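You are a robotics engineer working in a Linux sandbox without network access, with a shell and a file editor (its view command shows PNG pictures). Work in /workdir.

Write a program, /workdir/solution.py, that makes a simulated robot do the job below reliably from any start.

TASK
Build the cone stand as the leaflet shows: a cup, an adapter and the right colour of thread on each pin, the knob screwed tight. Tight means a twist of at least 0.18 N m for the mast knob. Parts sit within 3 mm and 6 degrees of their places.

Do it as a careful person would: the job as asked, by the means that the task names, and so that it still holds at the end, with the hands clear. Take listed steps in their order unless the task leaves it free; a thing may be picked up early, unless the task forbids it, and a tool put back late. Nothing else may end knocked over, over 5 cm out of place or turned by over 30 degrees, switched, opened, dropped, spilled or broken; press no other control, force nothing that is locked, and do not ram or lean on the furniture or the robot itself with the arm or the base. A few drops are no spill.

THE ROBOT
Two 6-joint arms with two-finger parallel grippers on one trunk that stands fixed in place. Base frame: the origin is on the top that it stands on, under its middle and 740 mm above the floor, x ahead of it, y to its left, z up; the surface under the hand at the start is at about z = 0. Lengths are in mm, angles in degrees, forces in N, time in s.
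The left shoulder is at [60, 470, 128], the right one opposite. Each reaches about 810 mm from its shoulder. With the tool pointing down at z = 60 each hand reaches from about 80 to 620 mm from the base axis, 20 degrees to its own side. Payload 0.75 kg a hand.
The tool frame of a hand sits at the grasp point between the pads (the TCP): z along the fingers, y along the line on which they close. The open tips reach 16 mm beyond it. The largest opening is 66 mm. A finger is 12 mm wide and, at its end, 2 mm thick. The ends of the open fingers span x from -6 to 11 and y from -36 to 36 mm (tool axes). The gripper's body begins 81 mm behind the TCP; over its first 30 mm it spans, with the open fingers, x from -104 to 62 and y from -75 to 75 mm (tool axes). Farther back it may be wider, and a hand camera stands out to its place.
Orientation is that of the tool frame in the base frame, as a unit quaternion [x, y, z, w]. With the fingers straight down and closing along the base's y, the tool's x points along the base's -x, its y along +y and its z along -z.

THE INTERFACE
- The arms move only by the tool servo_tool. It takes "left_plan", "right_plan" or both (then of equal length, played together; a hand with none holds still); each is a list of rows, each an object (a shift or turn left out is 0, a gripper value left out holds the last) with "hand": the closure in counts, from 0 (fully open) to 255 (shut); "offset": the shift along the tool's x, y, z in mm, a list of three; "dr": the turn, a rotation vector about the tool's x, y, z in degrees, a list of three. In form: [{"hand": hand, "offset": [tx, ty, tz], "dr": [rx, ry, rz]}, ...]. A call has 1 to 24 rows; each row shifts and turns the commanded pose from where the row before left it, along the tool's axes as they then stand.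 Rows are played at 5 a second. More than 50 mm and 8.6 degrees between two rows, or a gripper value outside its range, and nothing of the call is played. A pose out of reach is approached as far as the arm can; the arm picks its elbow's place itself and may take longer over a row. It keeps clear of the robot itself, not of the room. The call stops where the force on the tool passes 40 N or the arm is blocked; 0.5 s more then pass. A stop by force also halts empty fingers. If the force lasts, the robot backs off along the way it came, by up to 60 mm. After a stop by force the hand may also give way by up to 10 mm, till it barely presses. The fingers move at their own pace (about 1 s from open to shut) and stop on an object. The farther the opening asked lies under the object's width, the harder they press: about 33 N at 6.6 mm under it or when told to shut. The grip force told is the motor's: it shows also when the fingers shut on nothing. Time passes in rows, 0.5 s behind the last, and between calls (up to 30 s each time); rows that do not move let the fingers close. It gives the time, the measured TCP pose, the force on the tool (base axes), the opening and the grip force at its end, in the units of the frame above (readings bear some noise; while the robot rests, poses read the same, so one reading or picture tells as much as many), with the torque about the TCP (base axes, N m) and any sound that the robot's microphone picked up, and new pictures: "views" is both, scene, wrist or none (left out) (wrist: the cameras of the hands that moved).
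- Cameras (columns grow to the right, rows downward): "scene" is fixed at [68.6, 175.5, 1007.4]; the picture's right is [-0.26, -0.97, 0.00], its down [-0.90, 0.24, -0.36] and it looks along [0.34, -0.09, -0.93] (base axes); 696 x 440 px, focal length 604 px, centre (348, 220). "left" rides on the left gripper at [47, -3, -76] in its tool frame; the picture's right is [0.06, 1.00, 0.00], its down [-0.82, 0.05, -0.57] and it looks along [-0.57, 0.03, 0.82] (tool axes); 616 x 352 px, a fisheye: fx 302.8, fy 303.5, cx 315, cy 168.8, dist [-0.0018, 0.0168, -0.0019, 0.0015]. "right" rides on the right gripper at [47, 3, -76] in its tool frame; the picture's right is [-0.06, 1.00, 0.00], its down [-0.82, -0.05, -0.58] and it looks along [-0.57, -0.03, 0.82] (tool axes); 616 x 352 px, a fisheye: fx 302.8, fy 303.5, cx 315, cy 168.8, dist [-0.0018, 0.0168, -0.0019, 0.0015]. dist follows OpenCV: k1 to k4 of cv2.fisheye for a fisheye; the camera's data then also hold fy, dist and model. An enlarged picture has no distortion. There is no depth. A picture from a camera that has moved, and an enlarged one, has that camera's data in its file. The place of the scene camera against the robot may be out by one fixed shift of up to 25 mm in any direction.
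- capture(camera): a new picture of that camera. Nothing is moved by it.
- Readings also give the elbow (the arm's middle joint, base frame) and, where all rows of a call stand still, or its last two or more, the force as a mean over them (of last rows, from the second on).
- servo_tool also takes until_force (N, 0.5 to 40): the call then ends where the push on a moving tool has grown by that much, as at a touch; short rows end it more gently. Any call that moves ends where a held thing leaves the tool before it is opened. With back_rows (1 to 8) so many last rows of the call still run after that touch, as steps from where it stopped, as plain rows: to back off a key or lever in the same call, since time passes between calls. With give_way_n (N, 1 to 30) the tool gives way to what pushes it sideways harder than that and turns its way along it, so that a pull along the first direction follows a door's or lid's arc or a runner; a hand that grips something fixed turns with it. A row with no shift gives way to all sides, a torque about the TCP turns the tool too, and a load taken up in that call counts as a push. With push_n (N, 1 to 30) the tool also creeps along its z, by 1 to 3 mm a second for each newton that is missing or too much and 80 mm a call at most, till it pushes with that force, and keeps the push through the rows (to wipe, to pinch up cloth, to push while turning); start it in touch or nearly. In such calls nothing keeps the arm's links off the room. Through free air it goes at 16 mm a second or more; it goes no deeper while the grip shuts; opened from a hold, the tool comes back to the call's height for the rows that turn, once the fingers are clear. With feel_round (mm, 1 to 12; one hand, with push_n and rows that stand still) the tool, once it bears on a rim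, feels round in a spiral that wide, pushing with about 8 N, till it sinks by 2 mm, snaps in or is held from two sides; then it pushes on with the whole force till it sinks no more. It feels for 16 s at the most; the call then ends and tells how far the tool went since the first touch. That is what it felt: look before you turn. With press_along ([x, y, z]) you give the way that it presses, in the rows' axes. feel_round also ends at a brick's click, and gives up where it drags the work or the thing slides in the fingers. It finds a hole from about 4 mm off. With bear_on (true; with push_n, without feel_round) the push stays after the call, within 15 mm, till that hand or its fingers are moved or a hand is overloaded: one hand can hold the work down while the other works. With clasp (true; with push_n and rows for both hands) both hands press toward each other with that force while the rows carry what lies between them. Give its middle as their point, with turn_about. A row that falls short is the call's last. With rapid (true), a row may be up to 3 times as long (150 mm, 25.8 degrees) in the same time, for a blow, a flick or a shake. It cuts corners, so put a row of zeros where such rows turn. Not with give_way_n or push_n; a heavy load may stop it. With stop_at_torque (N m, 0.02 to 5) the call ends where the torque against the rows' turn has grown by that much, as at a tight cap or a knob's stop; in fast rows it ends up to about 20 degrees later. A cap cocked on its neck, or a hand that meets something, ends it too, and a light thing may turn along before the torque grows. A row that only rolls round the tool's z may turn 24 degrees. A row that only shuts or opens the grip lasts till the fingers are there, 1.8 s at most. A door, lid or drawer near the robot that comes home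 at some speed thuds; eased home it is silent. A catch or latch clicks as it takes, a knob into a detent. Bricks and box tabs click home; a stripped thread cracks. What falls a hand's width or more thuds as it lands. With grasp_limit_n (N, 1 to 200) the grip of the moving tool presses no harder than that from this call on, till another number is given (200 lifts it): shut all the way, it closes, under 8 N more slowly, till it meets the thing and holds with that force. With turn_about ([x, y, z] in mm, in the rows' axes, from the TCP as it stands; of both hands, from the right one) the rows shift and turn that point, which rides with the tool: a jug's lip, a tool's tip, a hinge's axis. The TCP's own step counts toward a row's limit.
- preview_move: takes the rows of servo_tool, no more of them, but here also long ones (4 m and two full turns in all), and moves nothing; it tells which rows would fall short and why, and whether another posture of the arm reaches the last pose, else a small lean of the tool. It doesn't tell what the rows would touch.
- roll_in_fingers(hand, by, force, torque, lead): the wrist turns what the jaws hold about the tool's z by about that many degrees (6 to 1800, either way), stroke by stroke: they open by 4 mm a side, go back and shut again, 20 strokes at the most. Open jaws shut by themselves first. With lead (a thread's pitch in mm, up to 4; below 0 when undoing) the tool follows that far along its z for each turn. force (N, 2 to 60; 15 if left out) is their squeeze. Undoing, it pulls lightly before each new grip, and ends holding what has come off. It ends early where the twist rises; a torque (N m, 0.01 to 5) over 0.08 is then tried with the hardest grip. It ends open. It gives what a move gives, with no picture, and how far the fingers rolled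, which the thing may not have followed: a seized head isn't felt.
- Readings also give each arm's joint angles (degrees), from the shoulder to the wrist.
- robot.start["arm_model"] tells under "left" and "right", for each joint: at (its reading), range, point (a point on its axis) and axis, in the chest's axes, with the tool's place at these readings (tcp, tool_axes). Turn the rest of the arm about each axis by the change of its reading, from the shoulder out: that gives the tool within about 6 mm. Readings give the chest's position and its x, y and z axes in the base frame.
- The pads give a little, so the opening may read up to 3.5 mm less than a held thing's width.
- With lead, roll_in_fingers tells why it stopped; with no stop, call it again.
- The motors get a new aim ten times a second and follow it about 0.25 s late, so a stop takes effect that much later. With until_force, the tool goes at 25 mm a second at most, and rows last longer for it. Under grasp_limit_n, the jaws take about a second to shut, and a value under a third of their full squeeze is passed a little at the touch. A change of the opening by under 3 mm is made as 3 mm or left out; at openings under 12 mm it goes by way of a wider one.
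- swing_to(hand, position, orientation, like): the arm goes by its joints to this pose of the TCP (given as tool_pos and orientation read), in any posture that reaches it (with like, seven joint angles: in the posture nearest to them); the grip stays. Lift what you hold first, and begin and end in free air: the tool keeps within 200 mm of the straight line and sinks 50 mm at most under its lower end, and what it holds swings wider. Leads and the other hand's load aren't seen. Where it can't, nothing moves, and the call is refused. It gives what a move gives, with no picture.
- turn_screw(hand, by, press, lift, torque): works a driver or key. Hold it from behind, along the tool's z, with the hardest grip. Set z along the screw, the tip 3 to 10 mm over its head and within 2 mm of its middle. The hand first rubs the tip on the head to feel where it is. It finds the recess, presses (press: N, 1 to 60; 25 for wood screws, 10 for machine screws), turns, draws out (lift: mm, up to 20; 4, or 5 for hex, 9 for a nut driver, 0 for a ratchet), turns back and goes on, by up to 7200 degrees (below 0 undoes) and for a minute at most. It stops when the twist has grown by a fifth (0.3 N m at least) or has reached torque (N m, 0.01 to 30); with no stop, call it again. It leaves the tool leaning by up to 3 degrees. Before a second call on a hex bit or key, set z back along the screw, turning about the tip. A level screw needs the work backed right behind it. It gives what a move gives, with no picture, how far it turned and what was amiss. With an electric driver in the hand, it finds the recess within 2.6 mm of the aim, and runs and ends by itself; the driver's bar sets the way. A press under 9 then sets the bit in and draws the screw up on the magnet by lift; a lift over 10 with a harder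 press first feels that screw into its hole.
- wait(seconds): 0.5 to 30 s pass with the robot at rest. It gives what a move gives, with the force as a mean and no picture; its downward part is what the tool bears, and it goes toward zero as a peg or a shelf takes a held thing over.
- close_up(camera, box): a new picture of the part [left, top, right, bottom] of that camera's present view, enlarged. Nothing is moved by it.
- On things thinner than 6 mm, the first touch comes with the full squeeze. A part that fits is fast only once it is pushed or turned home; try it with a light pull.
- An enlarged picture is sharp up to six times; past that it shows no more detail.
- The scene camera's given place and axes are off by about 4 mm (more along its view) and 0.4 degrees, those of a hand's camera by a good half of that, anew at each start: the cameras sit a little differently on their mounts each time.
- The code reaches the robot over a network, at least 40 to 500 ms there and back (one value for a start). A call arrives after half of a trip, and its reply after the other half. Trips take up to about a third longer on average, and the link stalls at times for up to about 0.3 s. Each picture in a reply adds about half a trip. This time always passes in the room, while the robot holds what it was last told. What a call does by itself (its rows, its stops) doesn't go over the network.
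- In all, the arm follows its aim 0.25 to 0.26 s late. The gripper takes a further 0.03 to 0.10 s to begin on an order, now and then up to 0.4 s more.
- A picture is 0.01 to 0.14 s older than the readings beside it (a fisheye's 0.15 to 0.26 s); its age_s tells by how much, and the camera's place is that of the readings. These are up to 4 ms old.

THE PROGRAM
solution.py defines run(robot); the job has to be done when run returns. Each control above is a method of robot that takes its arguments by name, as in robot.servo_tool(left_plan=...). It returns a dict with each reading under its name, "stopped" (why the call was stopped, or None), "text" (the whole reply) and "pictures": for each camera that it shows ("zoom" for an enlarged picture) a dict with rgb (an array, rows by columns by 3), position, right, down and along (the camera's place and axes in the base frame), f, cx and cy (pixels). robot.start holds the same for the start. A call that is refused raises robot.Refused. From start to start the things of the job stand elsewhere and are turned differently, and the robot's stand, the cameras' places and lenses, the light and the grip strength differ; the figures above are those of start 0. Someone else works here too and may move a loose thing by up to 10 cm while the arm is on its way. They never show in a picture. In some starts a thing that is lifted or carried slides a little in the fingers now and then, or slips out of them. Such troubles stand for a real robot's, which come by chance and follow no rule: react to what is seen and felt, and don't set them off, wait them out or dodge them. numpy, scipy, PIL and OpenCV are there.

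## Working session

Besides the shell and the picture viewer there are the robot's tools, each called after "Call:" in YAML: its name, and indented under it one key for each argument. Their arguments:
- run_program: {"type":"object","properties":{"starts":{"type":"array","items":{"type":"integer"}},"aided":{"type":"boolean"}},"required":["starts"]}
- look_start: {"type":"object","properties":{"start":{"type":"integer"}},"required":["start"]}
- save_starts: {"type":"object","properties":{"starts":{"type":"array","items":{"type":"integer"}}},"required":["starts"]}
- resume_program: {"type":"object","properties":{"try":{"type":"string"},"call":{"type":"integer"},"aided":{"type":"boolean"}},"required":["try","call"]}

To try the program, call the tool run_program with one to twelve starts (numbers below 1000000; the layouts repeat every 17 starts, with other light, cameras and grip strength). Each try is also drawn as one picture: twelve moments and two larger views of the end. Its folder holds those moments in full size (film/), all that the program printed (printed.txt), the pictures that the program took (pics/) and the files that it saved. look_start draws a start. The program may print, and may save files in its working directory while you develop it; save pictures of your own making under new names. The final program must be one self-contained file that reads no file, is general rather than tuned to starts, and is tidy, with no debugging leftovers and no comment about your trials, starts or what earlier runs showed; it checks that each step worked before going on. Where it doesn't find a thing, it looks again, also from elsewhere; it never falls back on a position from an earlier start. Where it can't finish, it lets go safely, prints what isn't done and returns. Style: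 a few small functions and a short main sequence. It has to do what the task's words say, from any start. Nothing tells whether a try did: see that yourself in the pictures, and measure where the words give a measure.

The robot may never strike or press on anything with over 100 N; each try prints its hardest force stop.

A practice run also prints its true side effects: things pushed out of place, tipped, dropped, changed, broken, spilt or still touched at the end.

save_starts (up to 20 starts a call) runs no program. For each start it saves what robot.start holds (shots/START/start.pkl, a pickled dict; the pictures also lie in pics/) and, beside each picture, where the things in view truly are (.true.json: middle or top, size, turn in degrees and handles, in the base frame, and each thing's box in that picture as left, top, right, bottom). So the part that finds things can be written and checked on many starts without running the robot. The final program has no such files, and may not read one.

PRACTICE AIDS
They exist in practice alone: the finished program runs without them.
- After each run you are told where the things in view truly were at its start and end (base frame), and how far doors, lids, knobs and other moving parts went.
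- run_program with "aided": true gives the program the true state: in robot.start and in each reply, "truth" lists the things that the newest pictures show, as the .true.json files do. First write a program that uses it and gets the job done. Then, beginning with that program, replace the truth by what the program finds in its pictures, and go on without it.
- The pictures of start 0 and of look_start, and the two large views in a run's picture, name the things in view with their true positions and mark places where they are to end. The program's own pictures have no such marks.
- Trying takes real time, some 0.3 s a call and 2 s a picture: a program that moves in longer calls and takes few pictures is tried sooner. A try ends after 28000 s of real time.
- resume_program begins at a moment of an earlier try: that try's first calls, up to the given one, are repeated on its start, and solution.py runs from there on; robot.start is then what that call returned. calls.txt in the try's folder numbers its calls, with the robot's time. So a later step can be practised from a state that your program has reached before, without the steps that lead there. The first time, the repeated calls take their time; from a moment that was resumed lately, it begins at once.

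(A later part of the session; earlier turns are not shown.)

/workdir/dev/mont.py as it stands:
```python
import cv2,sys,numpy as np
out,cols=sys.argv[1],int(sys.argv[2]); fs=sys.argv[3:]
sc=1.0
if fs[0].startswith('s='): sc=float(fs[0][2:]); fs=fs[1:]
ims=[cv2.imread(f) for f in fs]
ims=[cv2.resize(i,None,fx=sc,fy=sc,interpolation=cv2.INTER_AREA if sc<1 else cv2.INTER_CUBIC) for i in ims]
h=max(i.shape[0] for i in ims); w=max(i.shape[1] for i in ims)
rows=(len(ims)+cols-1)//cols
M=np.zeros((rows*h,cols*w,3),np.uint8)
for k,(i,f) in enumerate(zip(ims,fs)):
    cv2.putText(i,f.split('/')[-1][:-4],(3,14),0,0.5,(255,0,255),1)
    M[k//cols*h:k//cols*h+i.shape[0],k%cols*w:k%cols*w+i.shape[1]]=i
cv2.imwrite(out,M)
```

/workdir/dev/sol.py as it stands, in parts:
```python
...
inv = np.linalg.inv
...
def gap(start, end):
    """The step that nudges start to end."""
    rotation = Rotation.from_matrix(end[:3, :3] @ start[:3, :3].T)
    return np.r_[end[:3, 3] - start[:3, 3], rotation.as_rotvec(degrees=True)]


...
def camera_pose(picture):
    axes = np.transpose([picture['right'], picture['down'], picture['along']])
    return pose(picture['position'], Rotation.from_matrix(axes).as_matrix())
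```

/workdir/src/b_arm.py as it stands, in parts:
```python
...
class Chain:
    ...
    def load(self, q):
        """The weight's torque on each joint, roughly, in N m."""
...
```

View /tmp/m.png

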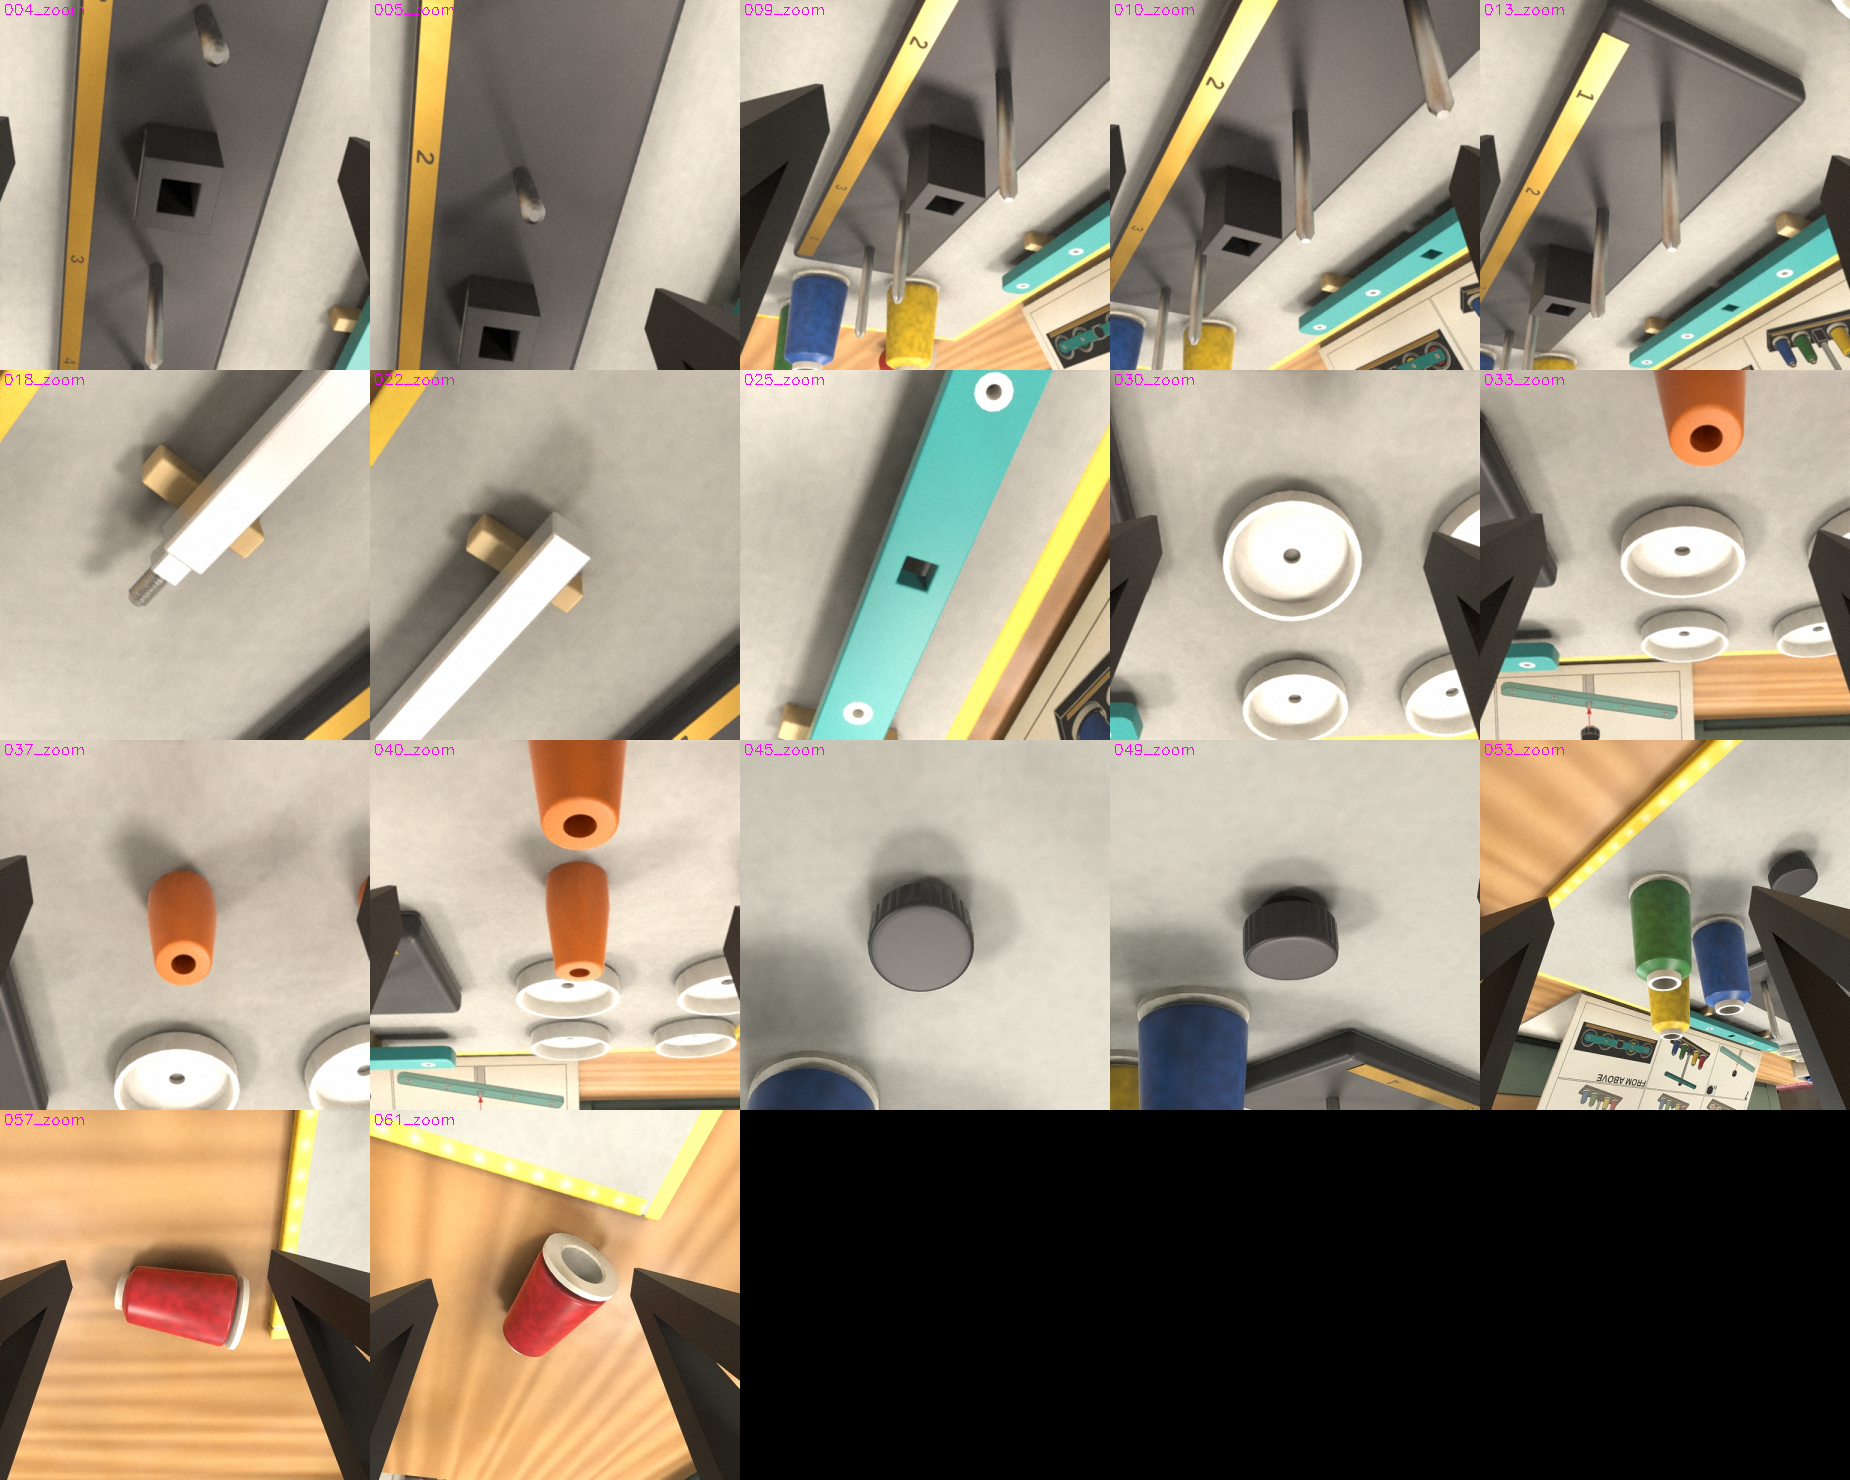

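```bash
cd /workdir; cat > dev/tab.py <<'E'
import json,sys
def things(i):
    seen={}
    for c in ('scene','left','right'):
        for t in json.load(open(f'/workdir/shots/{i}/pics/000_{c}.true.json'))['things']: seen[(t['name'],tuple(t['centre']))]=t
    return list(seen.values())
if __name__=='__main__':
  print(things(0)[0]); print([ (t['name'],t.get('size')) for t in things(1)])
  for i in range(17):
    s=''
    for t in sorted(things(i),key=lambda t:t['name']):
        n=t['name'].split(); n={'spool':'cup','thread':'bar','square':'mast','mast':'knob'}.get(n[0],n[1][:4] if n[0]=='cone' else n[0][:3])
        s+=' %s(%d,%d,%d%s%s)'%(n,*t['centre'],' y%d'%t['yaw'] if n in('stan','bar','mast') or t.get('tilt',0)>3 else '',' t%d'%t['tilt'] if t.get('tilt',0)>3 else '')
    print(i,s)
E
python3 dev/tab.py; python3 dev/mont.py /tmp/m.png 3 s=0.85 shots/{1,2,4,7,10,12,14,15,16}/pics/000_scene.png
```

```text
{'name': 'cone stand base', 'centre': [377.0, 150.0, 42.0], 'size': [300.0, 80.0, 68.0], 'yaw': -90.0, 'tilt': 0, 'foot_top_z': [8.0, 76.0], 'box': [458, 41, 651, 144]}
[('cone stand base', [300.0, 80.0, 68.0]), ('spool cup', [51.0, 51.0, 11.0]), ('cone adapter', [22.0, 22.0, 36.0]), ('red embroidery cone', [41.0, 39.0, 66.0]), ('spool cup', [51.0, 51.0, 11.0]), ('cone adapter', [22.0, 22.0, 36.0]), ('yellow embroidery cone', [41.0, 39.0, 66.0]), ('spool cup', [51.0, 51.0, 11.0]), ('cone adapter', [22.0, 22.0, 36.0]), ('green embroidery cone', [41.0, 39.0, 66.0]), ('spool cup', [51.0, 51.0, 11.0]), ('cone adapter', [22.0, 22.0, 36.0]), ('blue embroidery cone', [41.0, 39.0, 66.0]), ('square mast', [12.0, 12.0, 188.0]), ('thread guide bar', [258.0, 22.0, 9.0]), ('mast knob', [26.0, 26.0, 16.0])]
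0  blu(367,-55,41) adap(322,360,26) adap(254,360,26) adap(322,430,26) adap(254,430,26) stan(377,150,42 y-90) gre(369,-119,41) knob(297,-79,16) red(495,-225,17 y168 t95) cup(487,355,14) cup(405,355,14) cup(487,435,14) cup(405,435,14) mast(267,146,24 y127 t90) bar(487,150,23 y-90) yel(434,-40,41)
1  blu(367,-55,41) adap(322,360,26) adap(254,360,26) adap(322,430,26) adap(254,430,26) stan(377,150,42 y-90) gre(367,-133,41) knob(296,-104,16) red(589,-136,17 y97 t95) cup(487,355,14) cup(405,355,14) cup(487,435,14) cup(405,435,14) mast(267,146,24 y126 t90) bar(487,150,23 y-90) yel(438,-68,41)
2  blu(367,-55,41) adap(322,360,26) adap(254,360,26) adap(322,430,26) adap(254,430,26) stan(377,150,42 y-90) gre(367,-133,41) knob(268,-92,16) red(595,-131,17 y67 t95) cup(487,355,14) cup(405,355,14) cup(487,435,14) cup(405,435,14) mast(267,146,24 y129 t90) bar(487,150,23 y-90) yel(458,-30,41)
3  blu(367,-55,41) adap(337,328,26) adap(254,360,26) adap(322,430,26) adap(254,430,26) stan(377,150,42 y-90) gre(374,-120,41) knob(213,39,16) red(470,-137,41) cup(487,355,14) cup(405,355,14) cup(487,435,14) cup(405,435,14) mast(267,146,24 y134 t90) bar(487,150,23 y-90) yel(494,-50,41)
4  blu(367,-55,41) adap(322,360,26) adap(254,360,26) adap(322,430,26) adap(260,443,26) stan(377,150,42 y-90) gre(363,-142,41) knob(213,-100,16) red(436,-228,17 y16 t95) cup(487,355,14) cup(405,355,14) cup(487,435,14) cup(405,435,14) mast(267,146,24 y128 t90) bar(487,150,23 y-90) yel(480,-60,41)
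5  blu(367,-55,41) adap(322,360,26) adap(254,360,26) adap(322,430,26) adap(254,430,26) stan(377,150,42 y-90) gre(388,-254,33) knob(244,-64,16) red(594,-142,17 y-86 t95) cup(487,355,14) cup(405,355,14) cup(487,435,14) cup(405,435,14) mast(267,146,24 y134 t90) bar(487,150,23 y-90) yel(457,-55,41)
6  blu(367,-55,41) adap(322,360,26) adap(254,360,26) adap(322,430,26) adap(254,430,26) stan(376,137,42 y79) gre(351,-120,41) knob(235,-22,16) red(504,-99,41) cup(487,355,14) cup(405,355,14) cup(487,435,14) cup(405,435,14) mast(267,146,24 y123 t90) bar(487,150,23 y-90) yel(499,-29,41)
7  blu(367,-55,41) adap(322,360,26) adap(254,360,26) adap(322,430,26) adap(254,430,26) stan(377,150,42 y-90) gre(367,-133,41) knob(263,0,16) red(582,-193,17 y-121 t95) cup(487,355,14) cup(405,355,14) cup(487,435,14) cup(405,435,14) mast(267,146,24 y126 t90) bar(487,150,23 y-90) yel(434,-52,41)
8  blu(367,-55,41) adap(322,360,26) adap(254,360,26) adap(322,430,26) adap(254,430,26) stan(377,150,42 y-90) gre(371,-119,41) knob(279,-15,16) red(480,-120,41) cup(487,355,14) cup(405,355,14) cup(487,435,14) cup(405,435,14) mast(267,146,24 y133 t90) bar(487,150,23 y-90) yel(457,-55,41)
9  blu(367,-55,41) adap(322,360,26) adap(254,360,26) adap(322,430,26) adap(254,430,26) stan(377,150,42 y-90) gre(379,-234,17 y-3 t95) knob(243,-38,16) red(486,-115,41) cup(487,355,14) cup(405,355,14) cup(487,435,14) cup(405,435,14) mast(267,146,24 y138 t90) bar(487,150,23 y-90) yel(457,-55,41)
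10  blu(367,-55,41) adap(322,360,26) adap(254,360,26) adap(322,430,26) adap(254,430,26) stan(397,154,42 y80) gre(376,-126,41) knob(281,5,16) red(590,-107,17 y-109 t95) cup(487,355,14) cup(405,355,14) cup(487,435,14) cup(405,435,14) mast(267,146,24 y167 t90) bar(487,150,23 y-90) yel(457,-55,41)
11  blu(367,-55,41) adap(322,360,26) adap(254,360,26) adap(322,430,26) adap(254,430,26) stan(377,150,42 y-90) gre(358,-192,37 y36 t14) knob(243,7,16) red(477,-138,41) cup(487,355,14) cup(405,355,14) cup(487,435,14) cup(405,435,14) mast(267,146,24 y139 t90) bar(487,150,23 y-90) yel(506,-28,41)
12  blu(364,-119,41) adap(322,310,26) adap(254,310,26) adap(322,380,26) adap(254,380,26) stan(377,100,42 y-90) gre(370,-215,41) knob(259,-162,16) red(514,-180,41) cup(487,305,14) cup(405,305,14) cup(487,385,14) cup(405,385,14) mast(267,96,24 y131 t90) bar(487,100,23 y-90) yel(432,-119,41)
13  blu(367,-55,41) adap(322,360,26) adap(254,360,26) adap(322,430,26) adap(254,430,26) stan(377,150,42 y-90) gre(357,-167,41) knob(263,-93,16) red(526,-120,41) cup(487,355,14) cup(405,355,14) cup(487,435,14) cup(405,435,14) mast(267,146,24 y134 t90) bar(487,150,23 y-90) yel(457,-55,41)
14  blu(367,-55,41) adap(322,360,26) adap(254,360,26) adap(322,430,26) adap(254,430,26) stan(377,150,42 y-90) gre(372,-168,41) knob(191,46,13 y102 t88) red(489,-165,41) cup(487,355,14) cup(405,355,14) cup(487,435,14) cup(405,435,14) mast(267,146,24 y137 t90) bar(487,150,23 y-90) yel(487,-59,41)
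15  blu(367,-155,41) adap(322,260,26) adap(254,260,26) adap(322,330,26) adap(254,330,26) stan(377,50,42 y-90) gre(367,-233,41) knob(213,-87,16) red(463,-246,41) cup(487,255,14) cup(405,255,14) cup(487,335,14) cup(405,335,14) mast(267,46,24 y130 t90) bar(487,50,23 y-90) yel(457,-155,41)
16  blu(367,-55,41) adap(322,360,26) adap(254,360,26) adap(322,430,26) adap(254,430,26) stan(377,150,42 y-90) gre(367,-133,41) knob(219,-11,16) red(482,-141,41) cup(487,355,14) cup(405,355,14) cup(487,435,14) cup(405,435,14) mast(267,146,24 y129 t90) bar(487,150,23 y-90) yel(428,-59,41)
```

View /tmp/m.png

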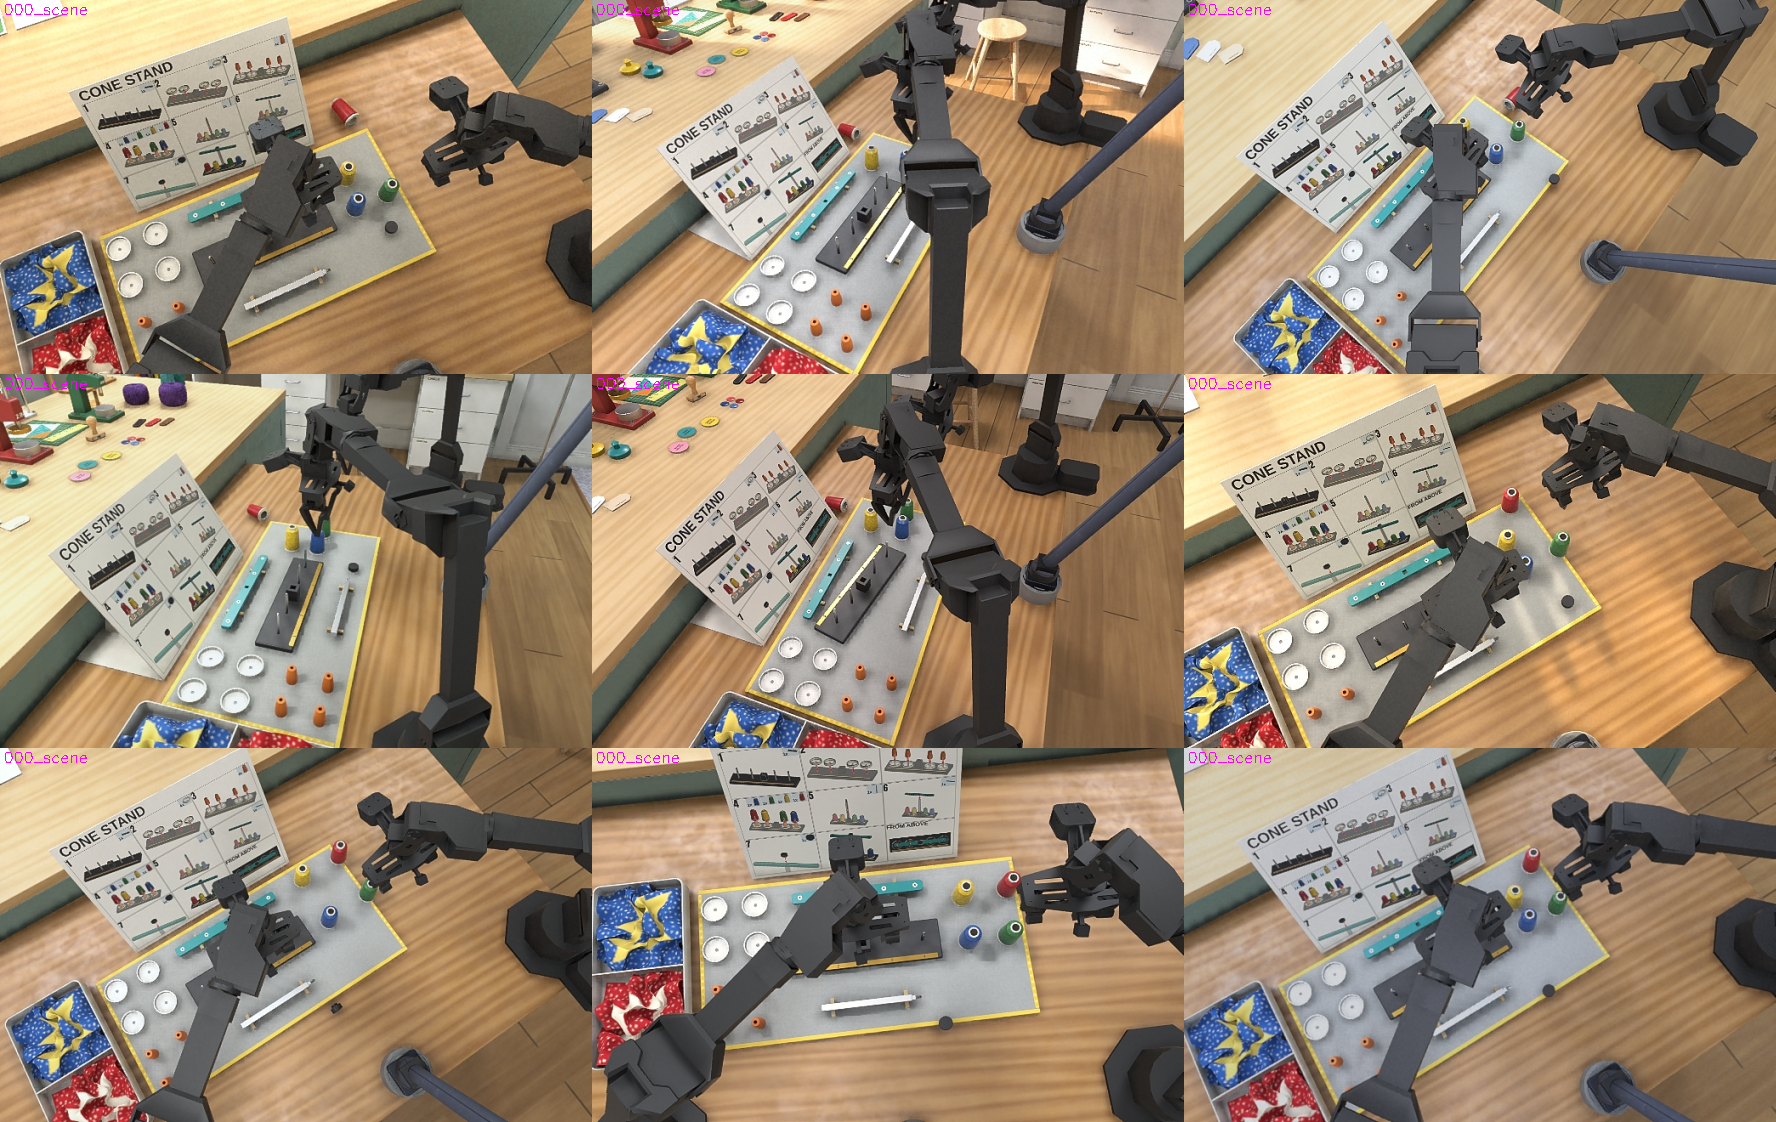

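```bash
cd /workdir/dev; cat > /tmp/a.py <<'E'
import sys; sys.path.insert(0,'/workdir/dev')
from sol import *; import pickle; np.set_printoptions(precision=4,suppress=True,linewidth=170)
st,L=pickle.load(open('/workdir/runs/007_start0/log.pkl','rb'))
print({k:v for k,v in st['pictures']['left'].items() if k!='rgb'})
for h,r,c in L[:2]:
    print({k:v for k,v in c.items() if k!='pictures'}); print({k:v for k,v in c['pictures']['zoom'].items() if k!='rgb'})
    print({k:v for k,v in r.items() if k not in('pictures',)})
log=pickle.load(open('/workdir/runs/005_start0/log.pkl','rb'))
for r in log[:5]:
    p=r['pictures']['left']
    for z in r['zooms']:
        z=z['pictures']['zoom']; print(gap(np.eye(4),inv(camera_pose(p))@camera_pose(z)),z['f'],z['cx'],z['cy'],z.get('age_s'))
print(st['arm_model']['left'])
E
python3 /tmp/a.py; cd ..;  python3 dev/mont.py /tmp/m.png 3 s=0.8 runs/007_start0/pics/*zoom.png
```

```text
{'position': array([289.7, 104.6, 295.8]), 'right': array([-0.0545,  0.9983,  0.0166]), 'down': array([0.8254, 0.0357, 0.5634]), 'along': array([ 0.5618,  0.0445, -0.8261]), 'f': 302.8, 'cx': 315.0, 'cy': 168.8, 'fy': 303.5, 'dist': array([-0.0018,  0.0168, -0.0019,  0.0015]), 'model': 'fisheye', 'age_s': 0.206}
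{'stopped': None, 'text': '1.06 times; it has an f, cx and cy of its own', '1.06 times; it has an f, cx and cy of its own': '', 'truth': [{'name': 'cone stand base', 'centre': [377.0, 150.0, 42.0], 'size': [300.0, 80.0, 68.0], 'yaw': -90.0, 'tilt': 0, 'foot_top_z': [8.0, 76.0]}, {'name': 'spool cup', 'centre': [487.0, 355.0, 14.0], 'size': [51.0, 51.0, 11.0], 'yaw': 90.0, 'tilt': 0, 'foot_top_z': [8.0, 19.0]}, {'name': 'cone adapter', 'centre': [322.0, 360.0, 26.0], 'size': [22.0, 22.0, 36.0], 'yaw': 90.0, 'tilt': 0, 'foot_top_z': [8.0, 44.0]}, {'name': 'red embroidery cone', 'centre': [495.0, -225.0, 17.0], 'size': [41.0, 39.0, 66.0], 'yaw': 168.0, 'tilt': 95, 'foot_top_z': [-5.0, 40.0]}, {'name': 'spool cup', 'centre': [405.0, 355.0, 14.0], 'size': [51.0, 51.0, 11.0], 'yaw': 90.0, 'tilt': 0, 'foot_top_z': [8.0, 19.0]}, {'name': 'cone adapter', 'centre': [254.0, 360.0, 26.0], 'size': [22.0, 22.0, 36.0], 'yaw': 90.0, 'tilt': 0, 'foot_top_z': [8.0, 44.0]}, {'name': 'yellow embroidery cone', 'centre': [434.0, -40.0, 41.0], 'size': [41.0, 39.0, 66.0], 'yaw': -78.0, 'tilt': 0, 'foot_top_z': [8.0, 74.0]}, {'name': 'spool cup', 'centre': [487.0, 435.0, 14.0], 'size': [51.0, 51.0, 11.0], 'yaw': 90.0, 'tilt': 0, 'foot_top_z': [8.0, 19.0]}, {'name': 'cone adapter', 'centre': [322.0, 430.0, 26.0], 'size': [22.0, 22.0, 36.0], 'yaw': 90.0, 'tilt': 0, 'foot_top_z': [8.0, 44.0]}, {'name': 'green embroidery cone', 'centre': [369.0, -119.0, 41.0], 'size': [41.0, 39.0, 66.0], 'yaw': -89.0, 'tilt': 0, 'foot_top_z': [8.0, 74.0]}, {'name': 'spool cup', 'centre': [405.0, 435.0, 14.0], 'size': [51.0, 51.0, 11.0], 'yaw': 90.0, 'tilt': 0, 'foot_top_z': [8.0, 19.0]}, {'name': 'cone adapter', 'centre': [254.0, 430.0, 26.0], 'size': [22.0, 22.0, 36.0], 'yaw': 90.0, 'tilt': 0, 'foot_top_z': [8.0, 44.0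]}, {'name': 'blue embroidery cone', 'centre': [367.0, -55.0, 41.0], 'size': [41.0, 39.0, 66.0], 'yaw': 90.0, 'tilt': 0, 'foot_top_z': [8.0, 74.0]}, {'name': 'square mast', 'centre': [267.0, 146.0, 24.0], 'size': [12.0, 12.0, 188.0], 'yaw': 127.0, 'tilt': 90, 'foot_top_z': [18.0, 30.0]}, {'name': 'thread guide bar', 'centre': [487.0, 150.0, 23.0], 'size': [258.0, 22.0, 9.0], 'yaw': -90.0, 'tilt': 0, 'foot_top_z': [18.0, 27.0]}, {'name': 'mast knob', 'centre': [297.0, -79.0, 16.0], 'size': [26.0, 26.0, 16.0], 'yaw': 25.0, 'tilt': 0, 'foot_top_z': [8.0, 24.0]}]}
{'position': array([253.3, 295.2, 221.5]), 'right': array([-0.0569,  0.9983,  0.0114]), 'down': array([0.8279, 0.0408, 0.5594]), 'along': array([ 0.558 ,  0.0413, -0.8288]), 'f': 321.2, 'cx': 322.8, 'cy': 293.8, 'age_s': 0.203}
{'stopped': None, 'text': "time: 5.0\nleft_tool_pos: [298.6, 298.8, 144.4]\nleft_orientation: [0.001, 1.0, 0.006, -0.01]\nleft_contact_force: [1.4, -2.0, 1.2]\nleft_mean force: [2.0, -1.69, 0.24]\nleft_ft_torque: [0.04, 0.07, 0.01]\nleft_grip_width: 66.0\nleft_finger_force: 0.1\nleft_joint angles: [35.6, -9.0, 0.0, 116.4, 0.1, 73.9, 35.4]\nleft_elbow: [70.0, 462.9, 433.9]\nright_tool_pos: [251.1, -327.7, 296.7]\nright_orientation: [-0.001, 1.0, -0.004, -0.006]\nright_contact_force: [0.7, 2.1, 1.7]\nright_mean force: [1.19, 1.36, 1.36]\nright_ft_torque: [0.06, -0.03, -0.04]\nright_grip_width: 66.0\nright_finger_force: 0.0\nright_joint angles: [36.6, -20.9, 0.0, 98.0, 0.1, 103.7, 36.4]\nright_elbow: [19.0, -501.1, 430.0]\nleft joints allow a turn about the tool's z of: [210.0, -140.0]\nchest position: [-0.1, -0.0, 128.1]\nchest axes: [[1.0, 0.0, 0.0], [0.0, 1.0, 0.0], [0.0, 0.0, 1.0]]", 'time': 5.0, 'left_tool_pos': [298.6, 298.8, 144.4], 'left_orientation': [0.001, 1.0, 0.006, -0.01], 'left_contact_force':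 [1.4, -2.0, 1.2], 'left_mean force': [2.0, -1.69, 0.24], 'left_ft_torque': [0.04, 0.07, 0.01], 'left_grip_width': 66.0, 'left_finger_force': 0.1, 'left_joint angles': [35.6, -9.0, 0.0, 116.4, 0.1, 73.9, 35.4], 'left_elbow': [70.0, 462.9, 433.9], 'right_tool_pos': [251.1, -327.7, 296.7], 'right_orientation': [-0.001, 1.0, -0.004, -0.006], 'right_contact_force': [0.7, 2.1, 1.7], 'right_mean force': [1.19, 1.36, 1.36], 'right_ft_torque': [0.06, -0.03, -0.04], 'right_grip_width': 66.0, 'right_finger_force': 0.0, 'right_joint angles': [36.6, -20.9, 0.0, 98.0, 0.1, 103.7, 36.4], 'right_elbow': [19.0, -501.1, 430.0], "left joints allow a turn about the tool's z of": [210.0, -140.0], 'chest position': [-0.1, -0.0, 128.1], 'chest axes': [[1.0, 0.0, 0.0], [0.0, 1.0, 0.0], [0.0, 0.0, 1.0]], 'truth': [{'name': 'cone stand base', 'centre': [377.0, 150.0, 42.0], 'size': [300.0, 80.0, 68.0], 'yaw': -90.0, 'tilt': 0, 'foot_top_z': [8.0, 76.0]}, {'name': 'spool cup', 'centre': [487.0, 355.0, 14.0], 'size': [51.0, 51.0, 11.0], 'yaw': 90.0, 'tilt': 0, 'foot_top_z': [8.0, 19.0]}, {'name': 'cone adapter', 'centre': [322.0, 360.0, 26.0], 'size': [22.0, 22.0, 36.0], 'yaw': 90.0, 'tilt': 0, 'foot_top_z': [8.0, 44.0]}, {'name': 'red embroidery cone', 'centre': [495.0, -225.0, 17.0], 'size': [41.0, 39.0, 66.0], 'yaw': 168.0, 'tilt': 95, 'foot_top_z': [-5.0, 40.0]}, {'name': 'spool cup', 'centre': [405.0, 355.0, 14.0], 'size': [51.0, 51.0, 11.0], 'yaw': 90.0, 'tilt': 0, 'foot_top_z': [8.0, 19.0]}, {'name': 'cone adapter', 'centre': [254.0, 360.0, 26.0], 'size': [22.0, 22.0, 36.0], 'yaw': 90.0, 'tilt': 0, 'foot_top_z': [8.0, 44.0]}, {'name': 'yellow embroidery cone', 'centre': [434.0, -40.0, 41.0], 'size': [41.0, 39.0, 66.0], 'yaw': -78.0, 'tilt': 0, 'foot_top_z': [8.0, 74.0]}, {'name': 'spool cup',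 'centre': [487.0, 435.0, 14.0], 'size': [51.0, 51.0, 11.0], 'yaw': 90.0, 'tilt': 0, 'foot_top_z': [8.0, 19.0]}, {'name': 'cone adapter', 'centre': [322.0, 430.0, 26.0], 'size': [22.0, 22.0, 36.0], 'yaw': 90.0, 'tilt': 0, 'foot_top_z': [8.0, 44.0]}, {'name': 'green embroidery cone', 'centre': [369.0, -119.0, 41.0], 'size': [41.0, 39.0, 66.0], 'yaw': -89.0, 'tilt': 0, 'foot_top_z': [8.0, 74.0]}, {'name': 'spool cup', 'centre': [405.0, 435.0, 14.0], 'size': [51.0, 51.0, 11.0], 'yaw': 90.0, 'tilt': 0, 'foot_top_z': [8.0, 19.0]}, {'name': 'cone adapter', 'centre': [254.0, 430.0, 26.0], 'size': [22.0, 22.0, 36.0], 'yaw': 90.0, 'tilt': 0, 'foot_top_z': [8.0, 44.0]}, {'name': 'blue embroidery cone', 'centre': [367.0, -55.0, 41.0], 'size': [41.0, 39.0, 66.0], 'yaw': 90.0, 'tilt': 0, 'foot_top_z': [8.0, 74.0]}, {'name': 'square mast', 'centre': [267.0, 146.0, 24.0], 'size': [12.0, 12.0, 188.0], 'yaw': 127.0, 'tilt': 90, 'foot_top_z': [18.0, 30.0]}, {'name': 'thread guide bar', 'centre': [487.0, 150.0, 23.0], 'size': [258.0, 22.0, 9.0], 'yaw': -90.0, 'tilt': 0, 'foot_top_z': [18.0, 27.0]}, {'name': 'mast knob', 'centre': [297.0, -79.0, 16.0], 'size': [26.0, 26.0, 16.0], 'yaw': 25.0, 'tilt': 0, 'foot_top_z': [8.0, 24.0]}]}
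{'stopped': None, 'text': '1.06 times; it has an f, cx and cy of its own', '1.06 times; it has an f, cx and cy of its own': '', 'truth': [{'name': 'cone stand base', 'centre': [377.0, 150.0, 42.0], 'size': [300.0, 80.0, 68.0], 'yaw': -90.0, 'tilt': 0, 'foot_top_z': [8.0, 76.0]}, {'name': 'spool cup', 'centre': [487.0, 355.0, 14.0], 'size': [51.0, 51.0, 11.0], 'yaw': 90.0, 'tilt': 0, 'foot_top_z': [8.0, 19.0]}, {'name': 'cone adapter', 'centre': [322.0, 360.0, 26.0], 'size': [22.0, 22.0, 36.0], 'yaw': 90.0, 'tilt': 0, 'foot_top_z': [8.0, 44.0]}, {'name': 'red embroidery cone', 'centre': [495.0, -225.0, 17.0], 'size': [41.0, 39.0, 66.0], 'yaw': 168.0, 'tilt': 95, 'foot_top_z': [-5.0, 40.0]}, {'name': 'spool cup', 'centre': [405.0, 355.0, 14.0], 'size': [51.0, 51.0, 11.0], 'yaw': 90.0, 'tilt': 0, 'foot_top_z': [8.0, 19.0]}, {'name': 'cone adapter', 'centre': [254.0, 360.0, 26.0], 'size': [22.0, 22.0, 36.0], 'yaw': 90.0, 'tilt': 0, 'foot_top_z': [8.0, 44.0]}, {'name': 'yellow embroidery cone', 'centre': [434.0, -40.0, 41.0], 'size': [41.0, 39.0, 66.0], 'yaw': -78.0, 'tilt': 0, 'foot_top_z': [8.0, 74.0]}, {'name': 'spool cup', 'centre': [487.0, 435.0, 14.0], 'size': [51.0, 51.0, 11.0], 'yaw': 90.0, 'tilt': 0, 'foot_top_z': [8.0, 19.0]}, {'name': 'cone adapter', 'centre': [322.0, 430.0, 26.0], 'size': [22.0, 22.0, 36.0], 'yaw': 90.0, 'tilt': 0, 'foot_top_z': [8.0, 44.0]}, {'name': 'green embroidery cone', 'centre': [369.0, -119.0, 41.0], 'size': [41.0, 39.0, 66.0], 'yaw': -89.0, 'tilt': 0, 'foot_top_z': [8.0, 74.0]}, {'name': 'spool cup', 'centre': [405.0, 435.0, 14.0], 'size': [51.0, 51.0, 11.0], 'yaw': 90.0, 'tilt': 0, 'foot_top_z': [8.0, 19.0]}, {'name': 'cone adapter', 'centre': [254.0, 430.0, 26.0], 'size': [22.0, 22.0, 36.0], 'yaw': 90.0, 'tilt': 0, 'foot_top_z': [8.0, 44.0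]}, {'name': 'blue embroidery cone', 'centre': [367.0, -55.0, 41.0], 'size': [41.0, 39.0, 66.0], 'yaw': 90.0, 'tilt': 0, 'foot_top_z': [8.0, 74.0]}, {'name': 'square mast', 'centre': [267.0, 146.0, 24.0], 'size': [12.0, 12.0, 188.0], 'yaw': 127.0, 'tilt': 90, 'foot_top_z': [18.0, 30.0]}, {'name': 'thread guide bar', 'centre': [487.0, 150.0, 23.0], 'size': [258.0, 22.0, 9.0], 'yaw': -90.0, 'tilt': 0, 'foot_top_z': [18.0, 27.0]}, {'name': 'mast knob', 'centre': [297.0, -79.0, 16.0], 'size': [26.0, 26.0, 16.0], 'yaw': 25.0, 'tilt': 0, 'foot_top_z': [8.0, 24.0]}]}
{'position': array([253.1, 295.3, 221.5]), 'right': array([-0.0555,  0.9984,  0.0106]), 'down': array([0.8285, 0.04  , 0.5586]), 'along': array([ 0.5573,  0.0398, -0.8294]), 'f': 321.2, 'cx': 322.8, 'cy': 293.8, 'age_s': 0.206}
{'stopped': None, 'text': "time: 6.6\nleft_tool_pos: [298.5, 298.9, 144.3]\nleft_orientation: [0.002, 1.0, 0.005, -0.01]\nleft_contact_force: [1.6, -1.4, 0.1]\nleft_mean force: [1.33, -1.47, 0.18]\nleft_ft_torque: [0.02, -0.04, 0.03]\nleft_grip_width: 50.0\nleft_finger_force: 0.0\nleft_joint angles: [35.6, -9.0, 0.0, 116.4, 0.2, 73.9, 35.2]\nleft_elbow: [70.0, 462.9, 433.9]\nright_tool_pos: [251.0, -327.8, 296.6]\nright_orientation: [-0.001, 1.0, -0.004, -0.006]\nright_contact_force: [1.0, 1.2, 1.4]\nright_mean force: [1.08, 1.39, 0.82]\nright_ft_torque: [-0.01, 0.0, -0.05]\nright_grip_width: 66.0\nright_finger_force: 0.0\nright_joint angles: [36.6, -20.9, 0.0, 98.0, 0.1, 103.7, 36.4]\nright_elbow: [19.0, -501.1, 430.0]\nleft joints allow a turn about the tool's z of: [210.0, -140.0]\nchest position: [-0.1, -0.0, 128.1]\nchest axes: [[1.0, 0.0, 0.0], [0.0, 1.0, 0.0], [0.0, 0.0, 1.0]]", 'time': 6.6, 'left_tool_pos': [298.5, 298.9, 144.3], 'left_orientation': [0.002, 1.0, 0.005, -0.01], 'left_contact_force':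 [1.6, -1.4, 0.1], 'left_mean force': [1.33, -1.47, 0.18], 'left_ft_torque': [0.02, -0.04, 0.03], 'left_grip_width': 50.0, 'left_finger_force': 0.0, 'left_joint angles': [35.6, -9.0, 0.0, 116.4, 0.2, 73.9, 35.2], 'left_elbow': [70.0, 462.9, 433.9], 'right_tool_pos': [251.0, -327.8, 296.6], 'right_orientation': [-0.001, 1.0, -0.004, -0.006], 'right_contact_force': [1.0, 1.2, 1.4], 'right_mean force': [1.08, 1.39, 0.82], 'right_ft_torque': [-0.01, 0.0, -0.05], 'right_grip_width': 66.0, 'right_finger_force': 0.0, 'right_joint angles': [36.6, -20.9, 0.0, 98.0, 0.1, 103.7, 36.4], 'right_elbow': [19.0, -501.1, 430.0], "left joints allow a turn about the tool's z of": [210.0, -140.0], 'chest position': [-0.1, -0.0, 128.1], 'chest axes': [[1.0, 0.0, 0.0], [0.0, 1.0, 0.0], [0.0, 0.0, 1.0]], 'truth': [{'name': 'cone stand base', 'centre': [377.0, 150.0, 42.0], 'size': [300.0, 80.0, 68.0], 'yaw': -90.0, 'tilt': 0, 'foot_top_z': [8.0, 76.0]}, {'name': 'spool cup', 'centre': [487.0, 355.0, 14.0], 'size': [51.0, 51.0, 11.0], 'yaw': 90.0, 'tilt': 0, 'foot_top_z': [8.0, 19.0]}, {'name': 'cone adapter', 'centre': [322.0, 360.0, 26.0], 'size': [22.0, 22.0, 36.0], 'yaw': 90.0, 'tilt': 0, 'foot_top_z': [8.0, 44.0]}, {'name': 'red embroidery cone', 'centre': [495.0, -225.0, 17.0], 'size': [41.0, 39.0, 66.0], 'yaw': 168.0, 'tilt': 95, 'foot_top_z': [-5.0, 40.0]}, {'name': 'spool cup', 'centre': [405.0, 355.0, 14.0], 'size': [51.0, 51.0, 11.0], 'yaw': 90.0, 'tilt': 0, 'foot_top_z': [8.0, 19.0]}, {'name': 'cone adapter', 'centre': [254.0, 360.0, 26.0], 'size': [22.0, 22.0, 36.0], 'yaw': 90.0, 'tilt': 0, 'foot_top_z': [8.0, 44.0]}, {'name': 'yellow embroidery cone', 'centre': [434.0, -40.0, 41.0], 'size': [41.0, 39.0, 66.0], 'yaw': -78.0, 'tilt': 0, 'foot_top_z': [8.0, 74.0]}, {'name': 'spool cup',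 'centre': [487.0, 435.0, 14.0], 'size': [51.0, 51.0, 11.0], 'yaw': 90.0, 'tilt': 0, 'foot_top_z': [8.0, 19.0]}, {'name': 'cone adapter', 'centre': [322.0, 430.0, 26.0], 'size': [22.0, 22.0, 36.0], 'yaw': 90.0, 'tilt': 0, 'foot_top_z': [8.0, 44.0]}, {'name': 'green embroidery cone', 'centre': [369.0, -119.0, 41.0], 'size': [41.0, 39.0, 66.0], 'yaw': -89.0, 'tilt': 0, 'foot_top_z': [8.0, 74.0]}, {'name': 'spool cup', 'centre': [405.0, 435.0, 14.0], 'size': [51.0, 51.0, 11.0], 'yaw': 90.0, 'tilt': 0, 'foot_top_z': [8.0, 19.0]}, {'name': 'cone adapter', 'centre': [254.0, 430.0, 26.0], 'size': [22.0, 22.0, 36.0], 'yaw': 90.0, 'tilt': 0, 'foot_top_z': [8.0, 44.0]}, {'name': 'blue embroidery cone', 'centre': [367.0, -55.0, 41.0], 'size': [41.0, 39.0, 66.0], 'yaw': 90.0, 'tilt': 0, 'foot_top_z': [8.0, 74.0]}, {'name': 'square mast', 'centre': [267.0, 146.0, 24.0], 'size': [12.0, 12.0, 188.0], 'yaw': 127.0, 'tilt': 90, 'foot_top_z': [18.0, 30.0]}, {'name': 'thread guide bar', 'centre': [487.0, 150.0, 23.0], 'size': [258.0, 22.0, 9.0], 'yaw': -90.0, 'tilt': 0, 'foot_top_z': [18.0, 27.0]}, {'name': 'mast knob', 'centre': [297.0, -79.0, 16.0], 'size': [26.0, 26.0, 16.0], 'yaw': 25.0, 'tilt': 0, 'foot_top_z': [8.0, 24.0]}]}
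[-0.0972 -0.0205 -0.0113  0.      0.      0.    ] 849.0 301.4 375.5 0.194
[-0.0972 -0.0205 -0.0113  0.      0.      0.    ] 778.5 218.2 615.5 0.188
[-0.  0.  0. -0. -0. -0.] 848.0 425.2 321.3 0.179
[-0.0842 -0.0305 -0.0445  0.0024  0.0014 -0.0009] 850.6 303.1 389.5 0.196
[ 0.0581 -0.1271 -0.0217  0.0013  0.0013 -0.0033] 842.8 307.8 405.2 0.181
[ 0.      0.      0.     -0.0011  0.     -0.002 ] 1161.5 295.1 423.6 0.19
[ 0.0686 -0.0602 -0.0409 -0.     -0.      0.    ] 1165.5 362.2 379.7 0.2
{'at': [52.65, 20.42, 0.01, 63.81, 0.1, 97.09, 52.3], 'range': [[-175.0, 175.0], [-104.0, 70.0], [0.0, 0.0], [2.0, 178.0], [-175.0, 175.0], [-105.0, 126.0], [-175.0, 175.0]], 'point': [[60.0, 470.0, -48.0], [60.0, 470.0, 0.0], [60.0, 470.0, 0.0], [157.4, 342.4, 260.4], [278.1, 184.2, 280.5], [338.4, 105.2, 290.6], [336.8, 107.0, 185.8]], 'axis': [[0.0, 0.0, -1.0], [0.7949, 0.6067, 0.0], [0.0, 0.0, 0.0], [0.7949, 0.6067, 0.0], [-0.6036, 0.7909, -0.1005], [0.795, 0.6065, -0.0018], [0.0154, -0.0173, 0.9997]], 'slides': [False, False, False, False, False, False, False], 'tcp': [335.4, 108.6, 90.9], 'tool_axes': [[-0.9999, 0.0053, 0.0147], [0.0056, 0.9998, 0.0172], [-0.0146, 0.0172, -0.9997]]}
```

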